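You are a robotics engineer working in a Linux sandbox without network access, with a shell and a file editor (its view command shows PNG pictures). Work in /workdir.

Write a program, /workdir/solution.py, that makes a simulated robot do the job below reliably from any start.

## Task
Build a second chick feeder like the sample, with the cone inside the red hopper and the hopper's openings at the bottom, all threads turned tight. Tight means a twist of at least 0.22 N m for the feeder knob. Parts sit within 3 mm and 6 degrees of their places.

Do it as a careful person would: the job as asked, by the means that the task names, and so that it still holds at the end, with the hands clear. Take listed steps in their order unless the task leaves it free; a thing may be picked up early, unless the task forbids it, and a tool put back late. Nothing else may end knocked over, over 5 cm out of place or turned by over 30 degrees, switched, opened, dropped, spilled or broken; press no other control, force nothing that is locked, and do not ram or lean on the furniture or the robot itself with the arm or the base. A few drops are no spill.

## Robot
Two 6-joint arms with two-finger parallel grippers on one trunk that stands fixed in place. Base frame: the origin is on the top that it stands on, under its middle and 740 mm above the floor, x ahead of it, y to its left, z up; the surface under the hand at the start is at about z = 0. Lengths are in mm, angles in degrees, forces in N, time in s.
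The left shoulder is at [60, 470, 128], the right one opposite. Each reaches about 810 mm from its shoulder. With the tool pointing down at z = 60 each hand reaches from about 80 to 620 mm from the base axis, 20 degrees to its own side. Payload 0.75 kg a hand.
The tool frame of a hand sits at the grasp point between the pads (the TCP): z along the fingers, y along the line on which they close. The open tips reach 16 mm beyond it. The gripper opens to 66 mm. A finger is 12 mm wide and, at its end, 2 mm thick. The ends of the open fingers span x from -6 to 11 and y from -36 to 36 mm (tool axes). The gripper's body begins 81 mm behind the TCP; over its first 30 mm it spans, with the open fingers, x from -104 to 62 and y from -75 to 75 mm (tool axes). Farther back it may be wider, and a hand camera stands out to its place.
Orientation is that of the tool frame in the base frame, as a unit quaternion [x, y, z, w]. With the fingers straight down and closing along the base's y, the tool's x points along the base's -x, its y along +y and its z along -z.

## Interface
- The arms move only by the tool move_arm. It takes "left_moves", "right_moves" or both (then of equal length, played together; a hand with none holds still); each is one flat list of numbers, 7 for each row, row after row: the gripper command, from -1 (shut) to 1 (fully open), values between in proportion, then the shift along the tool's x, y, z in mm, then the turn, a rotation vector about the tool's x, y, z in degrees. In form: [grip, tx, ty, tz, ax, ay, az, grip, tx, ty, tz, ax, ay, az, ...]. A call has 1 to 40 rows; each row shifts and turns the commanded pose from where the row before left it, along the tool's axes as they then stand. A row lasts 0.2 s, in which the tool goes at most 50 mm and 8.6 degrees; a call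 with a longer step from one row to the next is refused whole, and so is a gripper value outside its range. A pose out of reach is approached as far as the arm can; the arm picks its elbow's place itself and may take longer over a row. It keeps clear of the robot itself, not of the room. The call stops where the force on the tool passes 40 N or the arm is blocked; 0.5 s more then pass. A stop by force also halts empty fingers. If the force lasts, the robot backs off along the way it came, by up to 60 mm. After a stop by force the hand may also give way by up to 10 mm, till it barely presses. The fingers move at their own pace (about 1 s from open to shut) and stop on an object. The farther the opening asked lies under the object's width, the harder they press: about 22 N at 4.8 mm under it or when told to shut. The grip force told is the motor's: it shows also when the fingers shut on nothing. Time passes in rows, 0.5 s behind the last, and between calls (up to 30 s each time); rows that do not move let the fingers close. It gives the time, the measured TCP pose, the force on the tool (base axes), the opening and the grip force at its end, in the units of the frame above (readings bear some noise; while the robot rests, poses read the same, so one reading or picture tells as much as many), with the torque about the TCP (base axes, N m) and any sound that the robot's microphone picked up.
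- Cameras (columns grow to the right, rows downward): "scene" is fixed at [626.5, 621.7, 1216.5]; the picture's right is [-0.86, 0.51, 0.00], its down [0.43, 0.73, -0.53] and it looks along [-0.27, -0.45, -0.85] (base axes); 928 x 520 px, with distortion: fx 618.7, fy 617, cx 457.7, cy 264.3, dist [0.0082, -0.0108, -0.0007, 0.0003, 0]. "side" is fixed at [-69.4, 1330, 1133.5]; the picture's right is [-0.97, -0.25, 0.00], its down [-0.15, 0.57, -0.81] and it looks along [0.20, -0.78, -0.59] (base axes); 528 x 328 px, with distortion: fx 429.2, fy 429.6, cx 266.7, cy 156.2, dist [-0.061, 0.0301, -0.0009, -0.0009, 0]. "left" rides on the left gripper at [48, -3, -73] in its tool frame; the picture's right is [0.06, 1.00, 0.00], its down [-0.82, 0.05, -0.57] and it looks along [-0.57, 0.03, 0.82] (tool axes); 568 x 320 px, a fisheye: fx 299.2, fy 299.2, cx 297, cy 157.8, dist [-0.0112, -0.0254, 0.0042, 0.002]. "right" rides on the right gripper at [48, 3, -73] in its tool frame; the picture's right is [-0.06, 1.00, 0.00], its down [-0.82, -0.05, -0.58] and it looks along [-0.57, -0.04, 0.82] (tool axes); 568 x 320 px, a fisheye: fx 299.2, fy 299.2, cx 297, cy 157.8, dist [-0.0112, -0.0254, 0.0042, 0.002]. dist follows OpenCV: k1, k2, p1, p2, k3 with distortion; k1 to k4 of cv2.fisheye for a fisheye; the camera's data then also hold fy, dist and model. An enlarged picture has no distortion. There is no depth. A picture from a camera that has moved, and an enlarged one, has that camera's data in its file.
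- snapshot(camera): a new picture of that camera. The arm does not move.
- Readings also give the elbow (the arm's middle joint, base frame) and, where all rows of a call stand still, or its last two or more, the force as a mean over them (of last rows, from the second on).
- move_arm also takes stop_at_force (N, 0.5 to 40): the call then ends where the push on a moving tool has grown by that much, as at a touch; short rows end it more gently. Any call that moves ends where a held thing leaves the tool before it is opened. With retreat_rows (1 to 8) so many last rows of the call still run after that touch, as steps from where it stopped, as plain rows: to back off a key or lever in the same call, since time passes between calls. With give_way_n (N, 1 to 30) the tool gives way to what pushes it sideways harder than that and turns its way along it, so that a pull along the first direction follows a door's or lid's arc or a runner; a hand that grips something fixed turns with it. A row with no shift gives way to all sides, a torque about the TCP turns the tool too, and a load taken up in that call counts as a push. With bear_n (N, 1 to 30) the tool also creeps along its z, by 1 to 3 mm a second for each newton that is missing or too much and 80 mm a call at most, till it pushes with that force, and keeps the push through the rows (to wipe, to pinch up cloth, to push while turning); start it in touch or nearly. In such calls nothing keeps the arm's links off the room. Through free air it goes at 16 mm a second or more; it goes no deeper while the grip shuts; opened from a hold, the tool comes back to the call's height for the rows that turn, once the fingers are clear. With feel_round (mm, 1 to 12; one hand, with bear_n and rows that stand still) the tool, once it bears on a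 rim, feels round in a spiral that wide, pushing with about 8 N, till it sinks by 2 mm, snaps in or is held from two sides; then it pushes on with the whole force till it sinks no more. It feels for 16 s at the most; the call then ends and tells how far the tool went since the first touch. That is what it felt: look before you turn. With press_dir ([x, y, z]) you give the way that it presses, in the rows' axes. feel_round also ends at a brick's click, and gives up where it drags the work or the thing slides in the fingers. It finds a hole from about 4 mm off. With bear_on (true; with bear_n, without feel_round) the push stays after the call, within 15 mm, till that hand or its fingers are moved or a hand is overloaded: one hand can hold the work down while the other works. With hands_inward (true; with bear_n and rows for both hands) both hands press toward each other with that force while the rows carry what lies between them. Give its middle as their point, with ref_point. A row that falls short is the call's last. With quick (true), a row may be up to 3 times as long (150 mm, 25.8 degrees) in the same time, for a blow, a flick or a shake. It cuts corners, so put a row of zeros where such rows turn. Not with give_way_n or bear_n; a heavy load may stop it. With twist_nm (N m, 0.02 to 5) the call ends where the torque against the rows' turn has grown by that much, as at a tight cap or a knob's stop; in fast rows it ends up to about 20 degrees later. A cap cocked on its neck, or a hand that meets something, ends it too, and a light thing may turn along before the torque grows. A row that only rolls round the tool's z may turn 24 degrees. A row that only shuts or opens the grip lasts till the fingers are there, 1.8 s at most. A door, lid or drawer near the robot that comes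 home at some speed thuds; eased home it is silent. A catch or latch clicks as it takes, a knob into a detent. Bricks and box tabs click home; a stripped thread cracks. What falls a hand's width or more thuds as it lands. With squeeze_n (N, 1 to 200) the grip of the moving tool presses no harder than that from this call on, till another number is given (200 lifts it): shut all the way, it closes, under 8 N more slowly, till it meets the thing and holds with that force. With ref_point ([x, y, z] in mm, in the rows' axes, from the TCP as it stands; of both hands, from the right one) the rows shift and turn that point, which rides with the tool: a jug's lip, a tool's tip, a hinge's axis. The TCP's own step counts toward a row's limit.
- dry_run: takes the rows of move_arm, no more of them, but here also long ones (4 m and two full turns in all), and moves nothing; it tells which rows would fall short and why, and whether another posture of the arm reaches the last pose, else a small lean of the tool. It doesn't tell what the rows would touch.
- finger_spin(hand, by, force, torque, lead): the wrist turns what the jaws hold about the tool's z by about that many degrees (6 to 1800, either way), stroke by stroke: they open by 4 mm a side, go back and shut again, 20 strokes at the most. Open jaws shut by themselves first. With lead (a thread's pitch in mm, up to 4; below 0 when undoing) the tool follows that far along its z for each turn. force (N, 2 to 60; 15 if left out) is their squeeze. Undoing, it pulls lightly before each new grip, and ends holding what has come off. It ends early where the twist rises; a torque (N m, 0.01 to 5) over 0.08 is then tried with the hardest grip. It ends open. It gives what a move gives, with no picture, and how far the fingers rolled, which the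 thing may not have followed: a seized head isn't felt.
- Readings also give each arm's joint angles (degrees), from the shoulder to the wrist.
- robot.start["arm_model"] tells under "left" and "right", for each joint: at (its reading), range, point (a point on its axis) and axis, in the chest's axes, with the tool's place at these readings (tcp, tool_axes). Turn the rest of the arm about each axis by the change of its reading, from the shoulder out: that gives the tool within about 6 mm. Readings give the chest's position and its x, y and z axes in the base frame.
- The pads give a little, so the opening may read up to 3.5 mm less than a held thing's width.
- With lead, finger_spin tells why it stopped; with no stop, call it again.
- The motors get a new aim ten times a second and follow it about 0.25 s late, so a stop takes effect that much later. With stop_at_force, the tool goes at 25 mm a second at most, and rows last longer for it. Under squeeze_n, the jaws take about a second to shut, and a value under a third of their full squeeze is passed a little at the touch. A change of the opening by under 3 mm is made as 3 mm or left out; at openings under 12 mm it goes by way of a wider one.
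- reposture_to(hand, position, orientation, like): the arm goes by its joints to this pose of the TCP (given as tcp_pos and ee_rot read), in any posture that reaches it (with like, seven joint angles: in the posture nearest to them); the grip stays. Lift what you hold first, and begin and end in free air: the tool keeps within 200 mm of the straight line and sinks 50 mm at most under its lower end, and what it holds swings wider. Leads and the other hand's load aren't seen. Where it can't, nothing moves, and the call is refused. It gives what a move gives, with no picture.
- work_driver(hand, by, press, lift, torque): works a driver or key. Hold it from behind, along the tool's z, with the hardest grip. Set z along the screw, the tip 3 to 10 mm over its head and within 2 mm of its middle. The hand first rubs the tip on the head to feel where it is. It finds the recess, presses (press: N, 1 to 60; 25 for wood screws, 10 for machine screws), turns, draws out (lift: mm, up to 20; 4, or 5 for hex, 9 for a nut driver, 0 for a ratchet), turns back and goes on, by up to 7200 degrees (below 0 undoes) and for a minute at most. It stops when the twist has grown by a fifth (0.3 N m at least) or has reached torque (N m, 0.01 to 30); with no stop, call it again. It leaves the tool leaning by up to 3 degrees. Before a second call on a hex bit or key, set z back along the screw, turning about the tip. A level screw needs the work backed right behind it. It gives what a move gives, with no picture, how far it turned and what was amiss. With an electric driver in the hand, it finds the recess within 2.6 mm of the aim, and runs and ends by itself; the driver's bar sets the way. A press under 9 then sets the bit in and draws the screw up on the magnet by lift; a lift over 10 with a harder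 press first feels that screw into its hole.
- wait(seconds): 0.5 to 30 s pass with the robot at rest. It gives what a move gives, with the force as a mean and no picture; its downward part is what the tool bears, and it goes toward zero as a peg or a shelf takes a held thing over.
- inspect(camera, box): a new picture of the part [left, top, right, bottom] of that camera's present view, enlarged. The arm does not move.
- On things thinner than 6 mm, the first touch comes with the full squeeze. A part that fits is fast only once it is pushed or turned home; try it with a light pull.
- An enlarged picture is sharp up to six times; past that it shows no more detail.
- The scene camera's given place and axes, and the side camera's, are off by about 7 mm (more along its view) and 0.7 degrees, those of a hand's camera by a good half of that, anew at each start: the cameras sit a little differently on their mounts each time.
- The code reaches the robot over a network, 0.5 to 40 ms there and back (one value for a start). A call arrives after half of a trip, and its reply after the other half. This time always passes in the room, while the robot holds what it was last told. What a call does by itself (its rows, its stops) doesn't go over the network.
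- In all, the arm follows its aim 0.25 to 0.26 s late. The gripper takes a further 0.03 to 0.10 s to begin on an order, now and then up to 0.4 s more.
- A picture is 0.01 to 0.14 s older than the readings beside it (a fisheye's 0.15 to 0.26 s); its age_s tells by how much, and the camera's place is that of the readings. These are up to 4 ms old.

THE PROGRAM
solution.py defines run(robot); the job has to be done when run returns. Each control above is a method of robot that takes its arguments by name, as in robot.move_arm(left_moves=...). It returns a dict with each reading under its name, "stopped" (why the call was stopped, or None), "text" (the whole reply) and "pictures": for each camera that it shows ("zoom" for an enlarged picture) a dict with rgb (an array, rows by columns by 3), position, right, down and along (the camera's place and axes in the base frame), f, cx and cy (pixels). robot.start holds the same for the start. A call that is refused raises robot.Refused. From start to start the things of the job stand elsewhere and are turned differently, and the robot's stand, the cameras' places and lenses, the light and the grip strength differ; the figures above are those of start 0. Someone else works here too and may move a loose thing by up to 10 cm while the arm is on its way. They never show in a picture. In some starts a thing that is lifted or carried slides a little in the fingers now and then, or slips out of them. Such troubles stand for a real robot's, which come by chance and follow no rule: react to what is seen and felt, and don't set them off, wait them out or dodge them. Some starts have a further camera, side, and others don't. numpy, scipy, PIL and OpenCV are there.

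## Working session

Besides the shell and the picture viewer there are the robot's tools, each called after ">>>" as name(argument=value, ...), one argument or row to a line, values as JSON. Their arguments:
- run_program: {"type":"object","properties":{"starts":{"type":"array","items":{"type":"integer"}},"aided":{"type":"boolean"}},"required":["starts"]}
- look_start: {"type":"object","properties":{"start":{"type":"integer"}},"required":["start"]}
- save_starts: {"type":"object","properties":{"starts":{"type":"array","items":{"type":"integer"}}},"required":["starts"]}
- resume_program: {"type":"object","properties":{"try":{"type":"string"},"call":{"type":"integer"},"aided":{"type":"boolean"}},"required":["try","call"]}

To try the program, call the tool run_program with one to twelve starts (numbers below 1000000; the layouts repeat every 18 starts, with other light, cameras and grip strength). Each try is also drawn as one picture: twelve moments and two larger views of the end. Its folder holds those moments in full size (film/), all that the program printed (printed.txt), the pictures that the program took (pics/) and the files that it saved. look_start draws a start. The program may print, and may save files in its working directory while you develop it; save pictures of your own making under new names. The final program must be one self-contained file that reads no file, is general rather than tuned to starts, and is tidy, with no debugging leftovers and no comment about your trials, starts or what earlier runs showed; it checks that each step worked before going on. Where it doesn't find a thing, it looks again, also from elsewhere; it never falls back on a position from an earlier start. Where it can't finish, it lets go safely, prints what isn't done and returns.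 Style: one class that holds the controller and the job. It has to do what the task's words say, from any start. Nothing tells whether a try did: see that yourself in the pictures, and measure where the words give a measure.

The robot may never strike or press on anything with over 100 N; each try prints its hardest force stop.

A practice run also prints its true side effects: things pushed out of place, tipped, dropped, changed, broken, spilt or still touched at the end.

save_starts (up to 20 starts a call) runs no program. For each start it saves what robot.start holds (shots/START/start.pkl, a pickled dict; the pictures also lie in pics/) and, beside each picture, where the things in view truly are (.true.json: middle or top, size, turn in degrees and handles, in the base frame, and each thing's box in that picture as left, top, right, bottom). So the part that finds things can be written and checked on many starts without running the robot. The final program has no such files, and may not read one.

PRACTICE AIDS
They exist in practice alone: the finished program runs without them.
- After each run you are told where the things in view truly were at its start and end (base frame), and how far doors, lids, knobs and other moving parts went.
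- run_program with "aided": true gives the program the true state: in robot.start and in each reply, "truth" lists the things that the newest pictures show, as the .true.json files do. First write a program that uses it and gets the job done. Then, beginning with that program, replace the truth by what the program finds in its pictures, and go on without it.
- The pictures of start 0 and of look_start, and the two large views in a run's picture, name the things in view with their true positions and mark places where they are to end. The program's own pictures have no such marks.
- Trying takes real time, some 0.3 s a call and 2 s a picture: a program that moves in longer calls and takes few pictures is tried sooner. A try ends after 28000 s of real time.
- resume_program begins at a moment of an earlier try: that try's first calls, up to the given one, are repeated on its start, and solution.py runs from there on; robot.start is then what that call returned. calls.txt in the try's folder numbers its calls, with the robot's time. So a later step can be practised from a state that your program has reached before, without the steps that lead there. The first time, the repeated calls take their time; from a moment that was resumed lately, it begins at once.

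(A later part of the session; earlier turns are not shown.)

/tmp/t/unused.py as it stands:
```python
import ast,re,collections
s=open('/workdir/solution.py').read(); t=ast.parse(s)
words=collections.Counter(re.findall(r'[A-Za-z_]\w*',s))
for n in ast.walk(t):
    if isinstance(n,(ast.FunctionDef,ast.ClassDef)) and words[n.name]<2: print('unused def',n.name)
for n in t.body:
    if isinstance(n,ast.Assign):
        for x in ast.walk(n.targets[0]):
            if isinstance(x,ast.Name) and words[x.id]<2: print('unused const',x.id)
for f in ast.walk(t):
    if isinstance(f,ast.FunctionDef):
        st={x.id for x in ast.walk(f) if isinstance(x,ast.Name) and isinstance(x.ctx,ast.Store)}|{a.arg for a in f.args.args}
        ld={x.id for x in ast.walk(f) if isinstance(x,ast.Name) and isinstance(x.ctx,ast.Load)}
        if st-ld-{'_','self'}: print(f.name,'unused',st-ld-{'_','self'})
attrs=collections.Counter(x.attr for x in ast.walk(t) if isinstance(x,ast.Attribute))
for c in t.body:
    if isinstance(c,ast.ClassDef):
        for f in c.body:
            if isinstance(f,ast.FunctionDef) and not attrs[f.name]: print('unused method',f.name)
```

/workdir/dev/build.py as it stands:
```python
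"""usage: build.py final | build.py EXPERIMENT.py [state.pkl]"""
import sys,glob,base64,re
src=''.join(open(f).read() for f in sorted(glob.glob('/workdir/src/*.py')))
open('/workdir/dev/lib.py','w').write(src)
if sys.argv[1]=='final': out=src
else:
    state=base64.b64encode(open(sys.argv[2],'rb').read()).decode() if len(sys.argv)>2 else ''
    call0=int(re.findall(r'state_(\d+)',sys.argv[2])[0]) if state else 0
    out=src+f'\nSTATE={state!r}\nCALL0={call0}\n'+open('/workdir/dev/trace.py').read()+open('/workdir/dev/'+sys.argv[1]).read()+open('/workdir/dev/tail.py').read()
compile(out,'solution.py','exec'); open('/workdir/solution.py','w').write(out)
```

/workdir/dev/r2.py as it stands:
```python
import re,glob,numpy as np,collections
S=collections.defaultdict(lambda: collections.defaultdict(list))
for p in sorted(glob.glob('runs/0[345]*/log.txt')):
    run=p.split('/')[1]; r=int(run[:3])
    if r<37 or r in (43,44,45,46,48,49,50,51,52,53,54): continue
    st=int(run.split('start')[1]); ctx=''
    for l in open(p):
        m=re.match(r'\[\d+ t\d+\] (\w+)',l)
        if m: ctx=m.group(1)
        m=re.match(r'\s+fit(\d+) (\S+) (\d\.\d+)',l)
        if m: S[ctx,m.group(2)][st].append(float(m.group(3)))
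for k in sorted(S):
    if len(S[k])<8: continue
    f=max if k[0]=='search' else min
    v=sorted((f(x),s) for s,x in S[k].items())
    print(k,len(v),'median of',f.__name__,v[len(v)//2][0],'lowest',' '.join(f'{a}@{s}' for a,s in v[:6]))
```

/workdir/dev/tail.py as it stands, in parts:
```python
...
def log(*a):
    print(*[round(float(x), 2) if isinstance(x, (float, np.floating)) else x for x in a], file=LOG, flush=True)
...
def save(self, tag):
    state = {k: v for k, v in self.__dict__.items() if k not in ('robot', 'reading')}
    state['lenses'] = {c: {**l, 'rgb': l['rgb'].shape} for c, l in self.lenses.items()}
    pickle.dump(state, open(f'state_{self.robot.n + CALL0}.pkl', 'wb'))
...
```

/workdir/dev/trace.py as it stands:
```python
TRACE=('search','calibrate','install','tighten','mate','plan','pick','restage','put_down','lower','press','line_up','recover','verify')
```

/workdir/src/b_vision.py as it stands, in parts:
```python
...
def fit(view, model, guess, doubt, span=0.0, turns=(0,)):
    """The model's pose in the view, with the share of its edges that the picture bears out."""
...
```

>>> run_program(
  starts=[119,1008,1048,1041,1055,1030,1006,1059],
)

```text
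start 119: the program ran to its end; ended at 1153 s after 754 calls; force stops 0; side effects: none; picture: runs/060_start119/film.png
truly, at the start (base frame, mm): feeder dish middle [276.0, 35.0, 83.0], turned 8.0 degrees; guard bar middle [313.0, 325.0, 51.0], turned -90.0 degrees; guard bar middle [313.0, 275.0, 51.0], turned -90.0 degrees; guard bar middle [313.0, 225.0, 51.0], turned -90.0 degrees; guard bar middle [313.0, 175.0, 51.0], turned -90.0 degrees; guard bar middle [257.0, 300.0, 51.0], turned -90.0 degrees; guard bar middle [257.0, 250.0, 51.0], turned -90.0 degrees; guard bar middle [257.0, 200.0, 51.0], turned -90.0 degrees; spreader cone middle [435.0, 246.0, 24.0], turned -178.0 degrees; guard ring middle [179.0, -248.0, 6.0], turned 166.0 degrees; hopper tube middle [96.0, 228.0, 63.0], turned 173.0 degrees; hopper lid middle [435.0, -22.0, 12.0], turned -96.0 degrees; feeder knob middle [329.0, -313.0, 16.0], turned 163.0 degrees; sample sign middle [610.0, -90.0, 30.0], turned -94.0 degrees; sample feeder middle [620.0, 140.0, 91.0], turned -80.0 degrees
truly, at the end (base frame, mm): feeder dish middle [267.0, 44.0, 83.0], turned 64.0 degrees; guard bar middle [321.0, 1.0, 59.0], turned -43.0 degrees; guard bar middle [267.0, -25.0, 59.0], turned -97.0 degrees; guard bar middle [213.0, 1.0, 59.0], turned -31.0 degrees; guard bar middle [200.0, 59.0, 59.0], turned -43.0 degrees; guard bar middle [334.0, 60.0, 59.0], turned -55.0 degrees; guard bar middle [297.0, 106.0, 59.0], turned 3.0 degrees; guard bar middle [237.0, 106.0, 59.0], turned -64.0 degrees; spreader cone middle [268.0, 44.0, 34.0], turned -86.0 degrees; guard ring middle [267.0, 45.0, 96.0], turned -141.0 degrees; hopper tube middle [268.0, 45.0, 72.0], turned -103.0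 degrees; hopper lid middle [268.0, 44.0, 139.0], turned -69.0 degrees; feeder knob middle [267.0, 44.0, 166.0], turned 152.0 degrees
Setback: the tube isn't between the fingers any more.
The feeder is built and its knob is tight.

start 1008: the program ran to its end; ended at 1196 s after 747 calls; force stops 0; side effects: none; picture: runs/060_start1008/film.png
truly, at the start (base frame, mm): feeder dish middle [454.0, -128.0, 83.0], turned 85.0 degrees; guard bar middle [313.0, 325.0, 51.0], turned -90.0 degrees; guard bar middle [313.0, 275.0, 51.0], turned -90.0 degrees; guard bar middle [313.0, 225.0, 51.0], turned -90.0 degrees; guard bar middle [313.0, 175.0, 51.0], turned -90.0 degrees; guard bar middle [257.0, 300.0, 51.0], turned -90.0 degrees; guard bar middle [257.0, 250.0, 51.0], turned -90.0 degrees; guard bar middle [257.0, 200.0, 51.0], turned -90.0 degrees; spreader cone middle [406.0, 189.0, 24.0], turned -44.0 degrees; guard ring middle [194.0, -271.0, 6.0], turned 143.0 degrees; hopper tube middle [482.0, 387.0, 63.0], turned -151.0 degrees; hopper lid middle [227.0, -59.0, 12.0], turned -122.0 degrees; feeder knob middle [360.0, -393.0, 16.0], turned -58.0 degrees; sample feeder middle [620.0, 140.0, 91.0], turned -80.0 degrees; sample sign middle [610.0, -90.0, 30.0], turned -94.0 degrees
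truly, at the end (base frame, mm): feeder dish middle [318.0, 63.0, 83.0], turned 156.0 degrees; guard bar middle [362.0, 10.0, 59.0], turned -48.0 degrees; guard bar middle [303.0, -4.0, 59.0], turned -103.0 degrees; guard bar middle [256.0, 32.0, 59.0], turned -35.0 degrees; guard bar middle [255.0, 92.0, 59.0], turned -51.0 degrees; guard bar middle [387.0, 65.0, 59.0], turned -60.0 degrees; guard bar middle [360.0, 118.0, 59.0], turned -4.0 degrees; guard bar middle [301.0, 130.0, 59.0], turned -86.0 degrees; spreader cone middle [318.0, 63.0, 34.0], turned 72.0 degrees; guard ring middle [317.0, 64.0, 96.0], turned -101.0 degrees; hopper tube middle [318.0, 64.0, 72.0], turned -152.0 degrees; hopper lid middle [318.0, 63.0, 139.0], turned -93.0 degrees; feeder knob middle [318.0, 63.0, 166.0], turned 79.0 degrees
The feeder is built and its knob is tight.

start 1048: the program ran to its end; ended at 1354 s after 904 calls; force stops 0; side effects: none; picture: runs/060_start1048/film.png
truly, at the start (base frame, mm): feeder dish middle [213.0, -11.0, 83.0], turned -45.0 degrees; guard bar middle [263.0, 325.0, 51.0], turned -90.0 degrees; guard bar middle [263.0, 275.0, 51.0], turned -90.0 degrees; guard bar middle [263.0, 225.0, 51.0], turned -90.0 degrees; guard bar middle [263.0, 175.0, 51.0], turned -90.0 degrees; guard bar middle [207.0, 300.0, 51.0], turned -90.0 degrees; guard bar middle [207.0, 250.0, 51.0], turned -90.0 degrees; guard bar middle [207.0, 200.0, 51.0], turned -90.0 degrees; spreader cone middle [372.0, 177.0, 24.0], turned 70.0 degrees; guard ring middle [254.0, -295.0, 6.0], turned -90.0 degrees; hopper tube middle [421.0, 333.0, 63.0], turned 12.0 degrees; hopper lid middle [456.0, -158.0, 12.0], turned 166.0 degrees; feeder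 knob middle [409.0, 15.0, 16.0], turned -31.0 degrees; sample sign middle [560.0, -90.0, 30.0], turned -94.0 degrees; sample feeder middle [570.0, 140.0, 91.0], turned -80.0 degrees
truly, at the end (base frame, mm): feeder dish middle [207.0, -2.0, 83.0], turned -21.0 degrees; guard bar middle [272.0, -27.0, 59.0], turned -83.0 degrees; guard bar middle [267.0, 33.0, 59.0], turned -43.0 degrees; guard bar middle [218.0, 66.0, 59.0], turned -97.0 degrees; guard bar middle [161.0, 49.0, 59.0], turned -83.0 degrees; guard bar middle [228.0, -68.0, 59.0], turned -87.0 degrees; guard bar middle [169.0, -59.0, 59.0], turned -119.0 degrees; guard bar middle [138.0, -7.0, 59.0], turned -55.0 degrees; spreader cone middle [208.0, -2.0, 34.0], turned -57.0 degrees; guard ring middle [207.0, -1.0, 96.0], turned -22.0 degrees; hopper tube middle [209.0, -2.0, 72.0], turned -9.0 degrees; hopper lid middle [208.0, -2.0, 139.0], turned -129.0 degrees; feeder knob middle [207.0, -2.0, 166.0], turned -41.0 degrees
Setback: the cone isn't between the fingers any more.
The feeder is built and its knob is tight.

start 1041: the program ran to its end; ended at 1071 s after 690 calls; force stops 0; side effects: none; picture: runs/060_start1041/film.png
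truly, at the start (base frame, mm): feeder dish middle [345.0, 79.0, 83.0], turned 9.0 degrees; guard bar middle [313.0, 375.0, 51.0], turned -90.0 degrees; guard bar middle [313.0, 325.0, 51.0], turned -90.0 degrees; guard bar middle [313.0, 275.0, 51.0], turned -90.0 degrees; guard bar middle [313.0, 225.0, 51.0], turned -90.0 degrees; guard bar middle [257.0, 350.0, 51.0], turned -90.0 degrees; guard bar middle [257.0, 300.0, 51.0], turned -90.0 degrees; guard bar middle [257.0, 250.0, 51.0], turned -90.0 degrees; spreader cone middle [411.0, 323.0, 24.0], turned -146.0 degrees; guard ring middle [135.0, -195.0, 6.0], turned 11.0 degrees; hopper tube middle [82.0, 84.0, 63.0], turned -43.0 degrees; hopper lid middle [430.0, -134.0, 12.0], turned -13.0 degrees; feeder knob middle [532.0, -144.0, 16.0], turned -104.0 degrees; sample sign middle [610.0, -40.0, 30.0], turned -94.0 degrees; sample feeder middle [620.0, 190.0, 91.0], turned -80.0 degrees
truly, at the end (base frame, mm): feeder dish middle [332.0, 82.0, 83.0], turned 162.0 degrees; guard bar middle [267.0, 104.0, 59.0], turned 96.0 degrees; guard bar middle [400.0, 92.0, 59.0], turned 15.0 degrees; guard bar middle [382.0, 35.0, 59.0], turned 71.0 degrees; guard bar middle [326.0, 14.0, 59.0], turned 54.0 degrees; guard bar middle [308.0, 147.0, 59.0], turned 41.0 degrees; guard bar middle [367.0, 142.0, 59.0], turned 60.0 degrees; guard bar middle [275.0, 44.0, 59.0], turned 21.0 degrees; spreader cone middle [332.0, 83.0, 34.0], turned 80.0 degrees; guard ring middle [332.0, 84.0, 96.0], turned -146.0 degrees; hopper tube middle [332.0, 83.0, 72.0], turned 140.0 degrees; hopper lid middle [332.0, 83.0, 139.0], turned 143.0 degrees; feeder knob middle [332.0, 82.0, 166.0], turned 154.0 degrees
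The feeder is built and its knob is tight.

start 1055: the program ran to its end; ended at 1154 s after 732 calls; force stops 0; side effects: none; picture: runs/060_start1055/film.png
truly, at the start (base frame, mm): feeder dish middle [276.0, 35.0, 83.0], turned 8.0 degrees; guard bar middle [313.0, 325.0, 51.0], turned -90.0 degrees; guard bar middle [313.0, 275.0, 51.0], turned -90.0 degrees; guard bar middle [313.0, 225.0, 51.0], turned -90.0 degrees; guard bar middle [313.0, 175.0, 51.0], turned -90.0 degrees; guard bar middle [257.0, 300.0, 51.0], turned -90.0 degrees; guard bar middle [257.0, 250.0, 51.0], turned -90.0 degrees; guard bar middle [257.0, 200.0, 51.0], turned -90.0 degrees; spreader cone middle [435.0, 246.0, 24.0], turned -178.0 degrees; guard ring middle [179.0, -248.0, 6.0], turned 166.0 degrees; hopper tube middle [96.0, 229.0, 63.0], turned 173.0 degrees; hopper lid middle [435.0, -22.0, 12.0], turned -96.0 degrees; feeder knob middle [329.0, -313.0, 16.0], turned 163.0 degrees; sample feeder middle [620.0, 140.0, 91.0], turned -80.0 degrees; sample sign middle [610.0, -90.0, 30.0], turned -94.0 degrees
truly, at the end (base frame, mm): feeder dish middle [285.0, 53.0, 83.0], turned -68.0 degrees; guard bar middle [218.0, 43.0, 59.0], turned -176.0 degrees; guard bar middle [235.0, 100.0, 59.0], turned 133.0 degrees; guard bar middle [291.0, 122.0, 59.0], turned -164.0 degrees; guard bar middle [343.0, 93.0, 59.0], turned -179.0 degrees; guard bar middle [252.0, -6.0, 59.0], turned 173.0 degrees; guard bar middle [311.0, -10.0, 59.0], turned -132.0 degrees; guard bar middle [352.0, 33.0, 59.0], turned 161.0 degrees; spreader cone middle [286.0, 53.0, 34.0], turned 144.0 degrees; guard ring middle [287.0, 53.0, 96.0], turned 86.0 degrees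; hopper tube middle [287.0, 53.0, 72.0], turned 114.0 degrees; hopper lid middle [286.0, 53.0, 139.0], turned -153.0 degrees; feeder knob middle [285.0, 53.0, 166.0], turned 19.0 degrees
Setback: the lid isn't between the fingers any more.
The feeder is built and its knob is tight.

start 1030: the program ran to its end; ended at 1226 s after 807 calls; force stops 0; side effects: none; picture: runs/060_start1030/film.png
truly, at the start (base frame, mm): feeder dish middle [213.0, -11.0, 83.0], turned -45.0 degrees; guard bar middle [263.0, 325.0, 51.0], turned -90.0 degrees; guard bar middle [263.0, 275.0, 51.0], turned -90.0 degrees; guard bar middle [263.0, 225.0, 51.0], turned -90.0 degrees; guard bar middle [263.0, 175.0, 51.0], turned -90.0 degrees; guard bar middle [207.0, 300.0, 51.0], turned -90.0 degrees; guard bar middle [207.0, 250.0, 51.0], turned -90.0 degrees; guard bar middle [207.0, 200.0, 51.0], turned -90.0 degrees; spreader cone middle [372.0, 177.0, 24.0], turned 70.0 degrees; guard ring middle [254.0, -295.0, 6.0], turned -90.0 degrees; hopper tube middle [421.0, 333.0, 63.0], turned 12.0 degrees; hopper lid middle [456.0, -158.0, 12.0], turned 166.0 degrees; feeder knob middle [409.0, 15.0, 16.0], turned -31.0 degrees; sample feeder middle [570.0, 140.0, 91.0], turned -80.0 degrees; sample sign middle [560.0, -90.0, 30.0], turned -94.0 degrees
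truly, at the end (base frame, mm): feeder dish middle [211.0, 0.0, 83.0], turned 22.0 degrees; guard bar middle [275.0, 26.0, 59.0], turned -131.0 degrees; guard bar middle [231.0, 66.0, 59.0], turned 1.0 degrees; guard bar middle [171.0, 57.0, 59.0], turned -52.0 degrees; guard bar middle [142.0, 5.0, 59.0], turned -39.0 degrees; guard bar middle [271.0, -33.0, 59.0], turned -46.0 degrees; guard bar middle [221.0, -68.0, 59.0], turned -76.0 degrees; guard bar middle [164.0, -51.0, 59.0], turned -12.0 degrees; spreader cone middle [211.0, 1.0, 34.0], turned 36.0 degrees; guard ring middle [210.0, 1.0, 96.0], turned 22.0 degrees; hopper tube middle [210.0, 1.0, 72.0], turned 37.0 degrees; hopper lid middle [210.0, 1.0, 139.0], turned -94.0 degrees; feeder knob middle [211.0, 0.0, 166.0], turned 2.0 degrees; oyster shell tin middle [648.0, 323.0, 593.0], turned -80.0 degrees
Setback: the tube isn't between the fingers any more.
The feeder is built and its knob is tight.

start 1006: the program ran to its end; ended at 1200 s after 740 calls; force stops 0; side effects: none; picture: runs/060_start1006/film.png
truly, at the start (base frame, mm): feeder dish middle [169.0, -4.0, 83.0], turned 92.0 degrees; guard bar middle [313.0, 325.0, 51.0], turned -90.0 degrees; guard bar middle [313.0, 275.0, 51.0], turned -90.0 degrees; guard bar middle [313.0, 225.0, 51.0], turned -90.0 degrees; guard bar middle [313.0, 175.0, 51.0], turned -90.0 degrees; guard bar middle [257.0, 300.0, 51.0], turned -90.0 degrees; guard bar middle [257.0, 250.0, 51.0], turned -90.0 degrees; guard bar middle [257.0, 200.0, 51.0], turned -90.0 degrees; spreader cone middle [429.0, 199.0, 24.0], turned 152.0 degrees; guard ring middle [180.0, -264.0, 6.0], turned -131.0 degrees; hopper tube middle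 [415.0, 300.0, 63.0], turned 178.0 degrees; hopper lid middle [453.0, -250.0, 12.0], turned -12.0 degrees; feeder knob middle [534.0, -71.0, 16.0], turned 26.0 degrees; sample sign middle [610.0, -90.0, 30.0], turned -94.0 degrees; sample feeder middle [620.0, 140.0, 91.0], turned -80.0 degrees
truly, at the end (base frame, mm): feeder dish middle [153.0, -15.0, 83.0], turned -30.0 degrees; guard bar middle [115.0, 42.0, 59.0], turned 125.0 degrees; guard bar middle [174.0, 51.0, 59.0], turned -139.0 degrees; guard bar middle [217.0, 11.0, 59.0], turned 139.0 degrees; guard bar middle [213.0, -49.0, 59.0], turned 127.0 degrees; guard bar middle [85.0, -9.0, 59.0], turned 114.0 degrees; guard bar middle [107.0, -65.0, 59.0], turned 171.0 degrees; guard bar middle [164.0, -83.0, 59.0], turned 89.0 degrees; spreader cone middle [153.0, -15.0, 34.0], turned -149.0 degrees; guard ring middle [154.0, -15.0, 96.0], turned -133.0 degrees; hopper tube middle [153.0, -16.0, 72.0], turned 2.0 degrees; hopper lid middle [153.0, -15.0, 139.0], turned -87.0 degrees; feeder knob middle [153.0, -15.0, 166.0], turned -75.0 degrees
Setback: the ring isn't where it was.
The feeder is built and its knob is tight.

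start 1059: the program ran to its end; ended at 1160 s after 736 calls; force stops 0; side effects: none; picture: runs/060_start1059/film.png
truly, at the start (base frame, mm): feeder dish middle [345.0, 79.0, 83.0], turned 9.0 degrees; guard bar middle [313.0, 375.0, 51.0], turned -90.0 degrees; guard bar middle [313.0, 325.0, 51.0], turned -90.0 degrees; guard bar middle [313.0, 275.0, 51.0], turned -90.0 degrees; guard bar middle [313.0, 225.0, 51.0], turned -90.0 degrees; guard bar middle [257.0, 350.0, 51.0], turned -90.0 degrees; guard bar middle [257.0, 300.0, 51.0], turned -90.0 degrees; guard bar middle [257.0, 250.0, 51.0], turned -90.0 degrees; spreader cone middle [411.0, 323.0, 24.0], turned -146.0 degrees; guard ring middle [135.0, -195.0, 6.0], turned 11.0 degrees; hopper tube middle [82.0, 84.0, 63.0], turned -43.0 degrees; hopper lid middle [430.0, -134.0, 12.0], turned -13.0 degrees; feeder knob middle [532.0, -144.0, 16.0], turned -104.0 degrees; sample feeder middle [620.0, 190.0, 91.0], turned -80.0 degrees; sample sign middle [610.0, -40.0, 30.0], turned -94.0 degrees
truly, at the end (base frame, mm): feeder dish middle [348.0, 92.0, 83.0], turned -62.0 degrees; guard bar middle [380.0, 31.0, 59.0], turned -130.0 degrees; guard bar middle [293.0, 133.0, 59.0], turned 152.0 degrees; guard bar middle [345.0, 161.0, 59.0], turned -152.0 degrees; guard bar middle [400.0, 137.0, 59.0], turned -170.0 degrees; guard bar middle [320.0, 29.0, 59.0], turned 177.0 degrees; guard bar middle [281.0, 75.0, 59.0], turned -163.0 degrees; guard bar middle [416.0, 79.0, 59.0], turned 155.0 degrees; spreader cone middle [347.0, 92.0, 34.0], turned 157.0 degrees; guard ring middle [347.0, 92.0, 96.0], turned -11.0 degrees; hopper tube middle [348.0, 92.0, 72.0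], turned -85.0 degrees; hopper lid middle [347.0, 92.0, 139.0], turned -101.0 degrees; feeder knob middle [348.0, 92.0, 166.0], turned -72.0 degrees
Setback: the lid isn't where it was.
The feeder is built and its knob is tight.
```

```bash
cd /workdir; sed -e "s#runs/0\[345\]\*#runs/060*#; s/if len(S\[k\])<8: continue/if len(S[k])<4: continue/; s/v\[:6\]/v[:4]/" dev/r2.py > /tmp/r2b.py; python3 /tmp/r2b.py | awk '{ if ($0 ~ /lowest 0\.[0-7]/) print }'; for d in runs/060*; do echo $d $(grep -- "-> twist_home" $d/log.txt | awk '{print $3}') "| rack" $(grep "bar+slot" $d/log.txt | awk '{print $3}'); done
python3 - <<'E'
import re
from PIL import Image, ImageDraw
L=[]
for st,part in ((119,'tube'),(1030,'tube'),(1048,'cone'),(1055,'lid')):
    ids=re.findall(rf'fit(\d+) {part} ',open(f'runs/060_start{st}/log.txt').read())
    L+=[(st,int(i)) for i in ids[-2:]]
im=Image.new('RGB',(1600,800))
for i,(r,n) in enumerate(L):
    a=Image.open(f'runs/060_start{r}/fit{n:03d}.jpg');a.thumbnail((400,400));ImageDraw.Draw(a).text((340,4),str(r),fill='yellow');im.paste(a,(i%4*400,i//4*400))
im.save('v/m.png')
E
```

```text
('calibrate', 'dish') 8 median of min 0.76 lowest 0.7@119 0.7@1059 0.73@1048 0.75@1030
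('is_seated', 'bar') 8 median of min 0.78 lowest 0.65@1008 0.76@1055 0.77@1048 0.77@1059
('is_seated', 'cone') 8 median of min 0.84 lowest 0.78@119 0.83@1048 0.83@1059 0.84@1008
('is_seated', 'ring') 8 median of min 0.86 lowest 0.63@1055 0.8@1048 0.83@1059 0.84@1008
('mate', 'bar') 8 median of min 0.77 lowest 0.72@119 0.72@1059 0.74@1008 0.76@1048
('mate', 'bar+cone+dish') 8 median of min 0.74 lowest 0.68@1008 0.69@119 0.71@1041 0.72@1059
('mate', 'bar+cone+dish+lid+ring+tube') 8 median of min 0.72 lowest 0.59@119 0.65@1059 0.71@1008 0.71@1030
('mate', 'bar+cone+dish+ring') 8 median of min 0.76 lowest 0.69@119 0.69@1008 0.75@1041 0.76@1055
('mate', 'bar+cone+dish+ring+tube') 8 median of min 0.72 lowest 0.62@1008 0.63@119 0.68@1055 0.7@1030
('pick', 'bar') 8 median of min 0.7 lowest 0.51@119 0.6@1059 0.67@1006 0.7@1008
('pick', 'lid') 8 median of min 0.99 lowest 0.11@1059 0.97@1006 0.98@1048 0.99@119
('pick', 'ring') 8 median of min 0.84 lowest 0.15@1006 0.79@1008 0.82@1048 0.82@1059
('regrip', 'knob') 8 median of min 0.91 lowest 0.43@1030 0.67@119 0.89@1059 0.9@1006
('search', 'bar+slot') 8 median of max 0.79 lowest 0.75@119 0.76@1008 0.76@1059 0.78@1048
('search', 'cone') 8 median of max 0.85 lowest 0.78@1059 0.81@1041 0.83@1055 0.85@119
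('search', 'dish+knob+lid+ring+tube') 8 median of max 0.74 lowest 0.7@1008 0.72@119 0.73@1055 0.73@1059
('search', 'ring') 8 median of max 0.81 lowest 0.77@119 0.77@1059 0.78@1048 0.8@1030
('watch', 'bar+cone+dish') 8 median of min 0.79 lowest 0.74@119 0.76@1008 0.77@1048 0.77@1059
('watch', 'ring') 8 median of min 0.83 lowest 0.79@1048 0.81@1030 0.82@119 0.82@1008
runs/060_start1006 0.42 | rack 0.80 0.80
runs/060_start1008 0.41 | rack 0.76 0.76
runs/060_start1030 0.38 0.38 0.36 | rack 0.78 0.79
runs/060_start1041 0.41 | rack 0.80 0.79
runs/060_start1048 0.34 0.34 0.31 0.32 0.36 | rack 0.78 0.77
runs/060_start1055 0.51 | rack 0.85 0.85
runs/060_start1059 0.46 | rack 0.76 0.76
runs/060_start119 0.49 | rack 0.74 0.75
```

View /workdir/v/m.png

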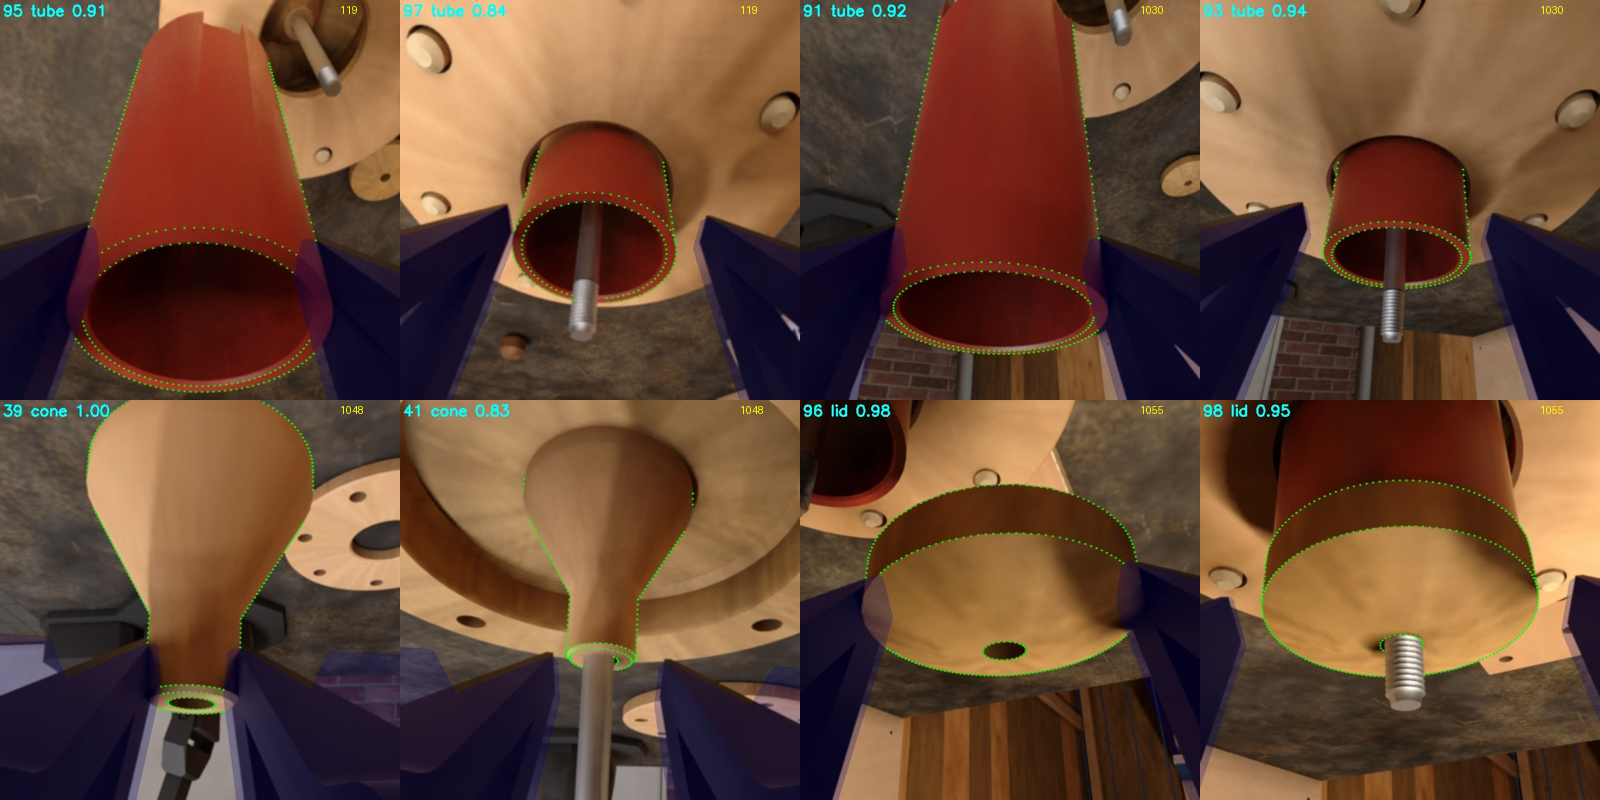

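```bash
cd /workdir; for s in 1048 1030; do echo == $s; sed -n '/\] tighten/,$p' runs/060_start$s/log.txt | grep -E "roll|twist_home|fit" | awk '/roll/{printf "%s:z%.0f M%s F%.0f w%s | ", $2,$4,$6,$8,$10; next} /fit/{printf "[%s %s] ",$1,$3; next} {print ""; print}' | cut -c1-1500; done; grep -B12 -A3 "ring 0.63" runs/060_start1055/log.txt | cut -c1-150; grep -n "TWIST" src/a_head.py
```

```text
== 1048
150:z180 M0.03 F-6 w30.7 | [fit99 0.95] 150:z182 M0.01 F-0 w31.3 | [fit100 0.92] 150:z180 M0.0 F-1 w32.9 | [fit101 0.95] 150:z180 M0.01 F-0 w31.0 | [fit102 0.94] 150:z178 M0.04 F0 w31.0 | [fit103 0.95] 150:z177 M0.03 F-1 w32.9 | [fit104 0.93] 150:z175 M0.05 F-0 w30.7 | [fit105 0.95] 150:z174 M0.05 F-0 w31.0 | [fit106 0.94] 150:z173 M-0.08 F1 w32.9 | 
[662 t1075] twist_home left
[fit107 0.97] -41:z172 M0.02 F1 w31.0 | -38:z171 M0.08 F9 w30.7 | -35:z171 M0.17 F10 w30.7 | -32:z171 M0.24 F5 w30.7 | -29:z171 M0.32 F10 w30.7 | -26:z170 M0.31 F10 w30.7 | -23:z170 M0.33 F9 w31.0 | -20:z168 M0.27 F10 w31.3 | -17:z168 M0.34 F5 w31.6 | -14:z168 M0.38 F5 w31.6 | -11:z167 M0.33 F10 w31.9 | -14:z167 M-0.04 F13 w31.9 | 
   -> twist_home 0.34
[fit108 0.99] 150:z174 M-0.1 F-1 w30.7 | 
[716 t1138] twist_home left
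[fit109 0.98] -63:z173 M0.09 F1 w30.7 | -60:z172 M0.25 F7 w30.7 | -57:z172 M0.31 F11 w30.7 | -54:z171 M0.37 F3 w31.0 | -51:z170 M0.34 F5 w31.6 | -48:z167 M0.28 F10 w31.9 | -51:z167 M0.0 F5 w31.6 | 
   -> twist_home 0.34
[fit110 0.97] 150:z174 M-0.19 F1 w30.7 | 
[763 t1191] twist_home left
[fit111 0.98] -63:z174 M-0.03 F8 w31.0 | -60:z173 M0.08 F3 w31.0 | -57:z173 M0.13 F10 w30.7 | -54:z172 M0.26 F11 w30.7 | -51:z172 M0.31 F9 w31.0 | -48:z171 M0.34 F6 w31.3 | -45:z170 M0.23 F3 w31.6 | -42:z170 M0.3 F5 w31.9 | -39:z169 M0.26 F10 w32.5 | -42:z168 M0.09 F9 w32.2 | 
   -> twist_home 0.31
[fit112 0.95] 150:z174 M-0.1 F0 w30.7 | 
[812 t1249] twist_home left
[fit113 0.98] -52:z174 M0.23 F1 w30.7 | -49:z174 M0.32 F8 w30.7 | -46:z173 M0.21 F11 w31.6 | -43:z171 M0.3 F7 w31.6 | -40:z171 M0.33 F5 w31.9 | -37:z169 M0.32 F10 w32.2 | -34:z169 M0.28 F5 w32.5 | -37:z169 M0.0 F4 w32.5 | 
   -> twist_home 0.32
[fit114 0.95] 150:z169 M-0.19 F-1 w30.7 | 
[853 t1295] twist_home left
[fit115 0.98] -52:z174 M0.09 F-0 w30.7 | -49:z173 M0.27 F2 w30.7 | -46:z173 M0.36 F11 w30.7 | -43:z172 M0.33 F7 w31.3 | -40:z171 M0.36 F9 w31.9 | -37:z169 M0.38 F4 w32.2 | -40:z168 M0.13 F10 w31.9 | 
   -> twist_home 0.36
[fit116 0.95] 
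== 1030
150:z176 M0.01 F2 w30.8 | [fit103 0.43] 150:z176 M0.06 F2 w30.8 | [fit104 0.47] 150:z179 M0.02 F-1 w31.5 | [fit105 0.78] 150:z179 M0.04 F-0 w33.0 | [fit106 0.92] 150:z176 M0.01 F-2 w30.8 | [fit107 0.91] 150:z175 M0.04 F-0 w31.5 | [fit108 0.93] 150:z175 M0.02 F4 w33.0 | [fit109 0.93] 150:z173 M0.01 F-0 w30.8 | [fit110 0.91] 150:z173 M-0.07 F0 w31.5 | 
[655 t1057] twist_home left
[fit111 0.96] -41:z172 M0.0 F9 w31.5 | -38:z172 M0.04 F-0 w31.1 | -35:z171 M0.06 F10 w30.8 | -32:z171 M0.22 F2 w30.8 | -29:z171 M0.26 F10 w30.8 | -26:z171 M0.33 F6 w30.8 | -23:z170 M0.33 F11 w30.8 | -20:z170 M0.38 F4 w30.8 | -17:z169 M0.34 F7 w31.3 | -14:z169 M0.42 F7 w31.6 | -11:z168 M0.35 F6 w32.0 | -14:z167 M0.03 F7 w32.0 | 
   -> twist_home 0.38
[fit112 0.95] 150:z175 M-0.07 F0 w31.3 | 
[710 t1117] twist_home left
[fit113 0.96] -63:z175 M0.17 F9 w30.9 | -60:z174 M0.38 F9 w31.1 | -57:z174 M0.48 F11 w31.1 | -54:z174 M0.32 F8 w30.9 | -51:z173 M0.34 F8 w31.3 | -48:z173 M0.35 F4 w31.3 | -45:z172 M0.31 F11 w31.6 | -42:z172 M0.3 F9 w32.1 | -39:z171 M0.28 F5 w32.5 | -36:z170 M0.3 F8 w32.6 | -33:z169 M0.29 F13 w32.8 | -30:z169 M0.11 F7 w32.3 | -27:z168 M0.15 F11 w31.6 | -30:z168 M-0.15 F7 w31.6 | 
   -> twist_home 0.38
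[fit114 0.95] 150:z175 M-0.14 F1 w30.9 | 
[766 t1179] twist_home left
[fit115 0.95] -52:z176 M0.34 F4 w31.3 | -49:z176 M0.49 F13 w31.5 | -46:z175 M0.32 F10 w31.1 | -43:z174 M0.36 F7 w31.3 | -40:z172 M0.26 F13 w32.0 | -37:z171 M0.33 F10 w32.1 | -34:z171 M0.33 F8 w32.5 | -37:z170 M0.02 F7 w32.3 | 
   -> twist_home 0.36
[fit116 0.87] 
[420 t616] watch right
   fit79 bar+cone+dish 0.79 n656 [277.3  39.8  -0. ] yaw 112.1 lean 0.5 d [ 0.1  0.  -0. ]
   fit80 ring 0.89 n421 [278.5  39.  119.9] yaw 112.2 lean 0.2 d [ 0.5  0.2 -0.1]
[422 t616] advance right [331.  50. 126.] 
    -> 0.4 tool [331.3  50.2 126.6] F [0.6 0.7 0.5] w 55.9 part [276.8  39.6 107.4] yaw 111.9 lean 0.3
[426 t621] advance right [331.  50. 119.] 
    -> -0.6 tool [330.1  50.2 118.5] F [1.7 0.7 0.6] w 55.9 part [275.7  39.6  99.4] yaw 112.0 lean 0.3
[429 t624] seat right [331.  50. 109.]
[429 t624] advance right [331.  50. 109.]  10
    -> 0.8 tool [331.5  52.1 109.6] F [0.6 0.  7.5] w 55.9 part [276.7  42.5  90.8] yaw 111.2 lean 0.9
    -> 0.8 tool [331.5  52.1 109.6] F [0.6 0.  7.5] w 55.9 part [276.7  42.5  90.8] yaw 111.2 lean 0.9
[438 t633] is_seated right ring [ 0.  0. 90.]
   fit81 ring 0.63 n241 [275.7  39.8  92.7] yaw 111.8 lean 1.2 d [-1.   0.5  2.7]
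[439 t633] install tube [ 0.  0. 10.]
[439 t633] plan tube [277.  40.  10.]
   -> left tilt 15.0 aside 0.0 short 0 merit 18.49 head -81.96
105:SEATED_TWIST, LEAST_TWIST, FULL_TWIST = 0.09, 0.34, 0.41
```

```bash
cd /workdir; python3 dev/build.py final; cp -r src dev/src_061; md5sum solution.py; wc -l solution.py; awk 'length>120' solution.py; python3 /tmp/t/unused.py; grep -n "truth\|open(\|pickle\|imwrite" solution.py; diff <(cat dev/src_055/*.py) solution.py
```

```text
e2fc52d7a608f126773f2355c2030308  solution.py
2054 solution.py
unused def run
unused def __init__
unused method __init__
641,644c641,643
<     shifts = best_shifts(view, model, guess, span, doubt[2] < 4) if span else []
<     for start in [guess] + [pose for _, pose in shifts]:
<         for turn in turns:
<             prior, pose = guess @ upright(yaw=turn), start @ upright(yaw=turn)
---
>     for prior in [guess @ upright(yaw=turn) for turn in turns]:
>         shifts = best_shifts(view, model, prior, span, doubt[2] < 4) if span else []
>         for pose in [prior] + [pose for _, pose in shifts]:
1260a1260,1262
>                 if found and name == "rack":  # its rows of bars also match end for end, half a pitch along
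>                     alike = [found.pose @ upright(0, 25 * step, 0, 180 * step) for step in (-2, -1, 1, 2)]
>                     found = self.measure(hand, name, found.pose, 20, doubt, others=alike)
1269c1271
<         least = {"rack": 0.76, "dish": 0.62 if self.fitted else 0.68}.get(name, 0.68)
---
>         least = 0.62 if name == "rack" or (name == "dish" and self.fitted) else 0.68
1377c1379
<                              (0,) if known else (0, 17, -17), least=0.68)
---
>                              (0,) if known else (0, 17, -17), least=0.64)
1537c1539
<             found = self.measure(hand, name, pose, 5, (6, 6, 1.2, 1, 1, 1), own=pose)
---
>             found = self.measure(hand, name, pose, 5, (6, 6, 1.2, 1, 1, 1), own=pose, least=0.35)  # wood on wood
1539c1541
<             found = self.measure(hand, name, pose, least=0.58 if len(self.fitted) <= ORDER.index("ring") else 0.5)
---
>             found = self.measure(hand, name, pose, least=0.58 if len(self.fitted) <= ORDER.index("ring") else 0.47)
1937c1939
<                 if self.measure(hand, "bar", pose, 4, (3, 3, 1.2, 1, 1, 1), own=pose, least=0.7):
---
>                 if self.measure(hand, "bar", pose, 4, (3, 3, 1.2, 1, 1, 1), own=pose):
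```

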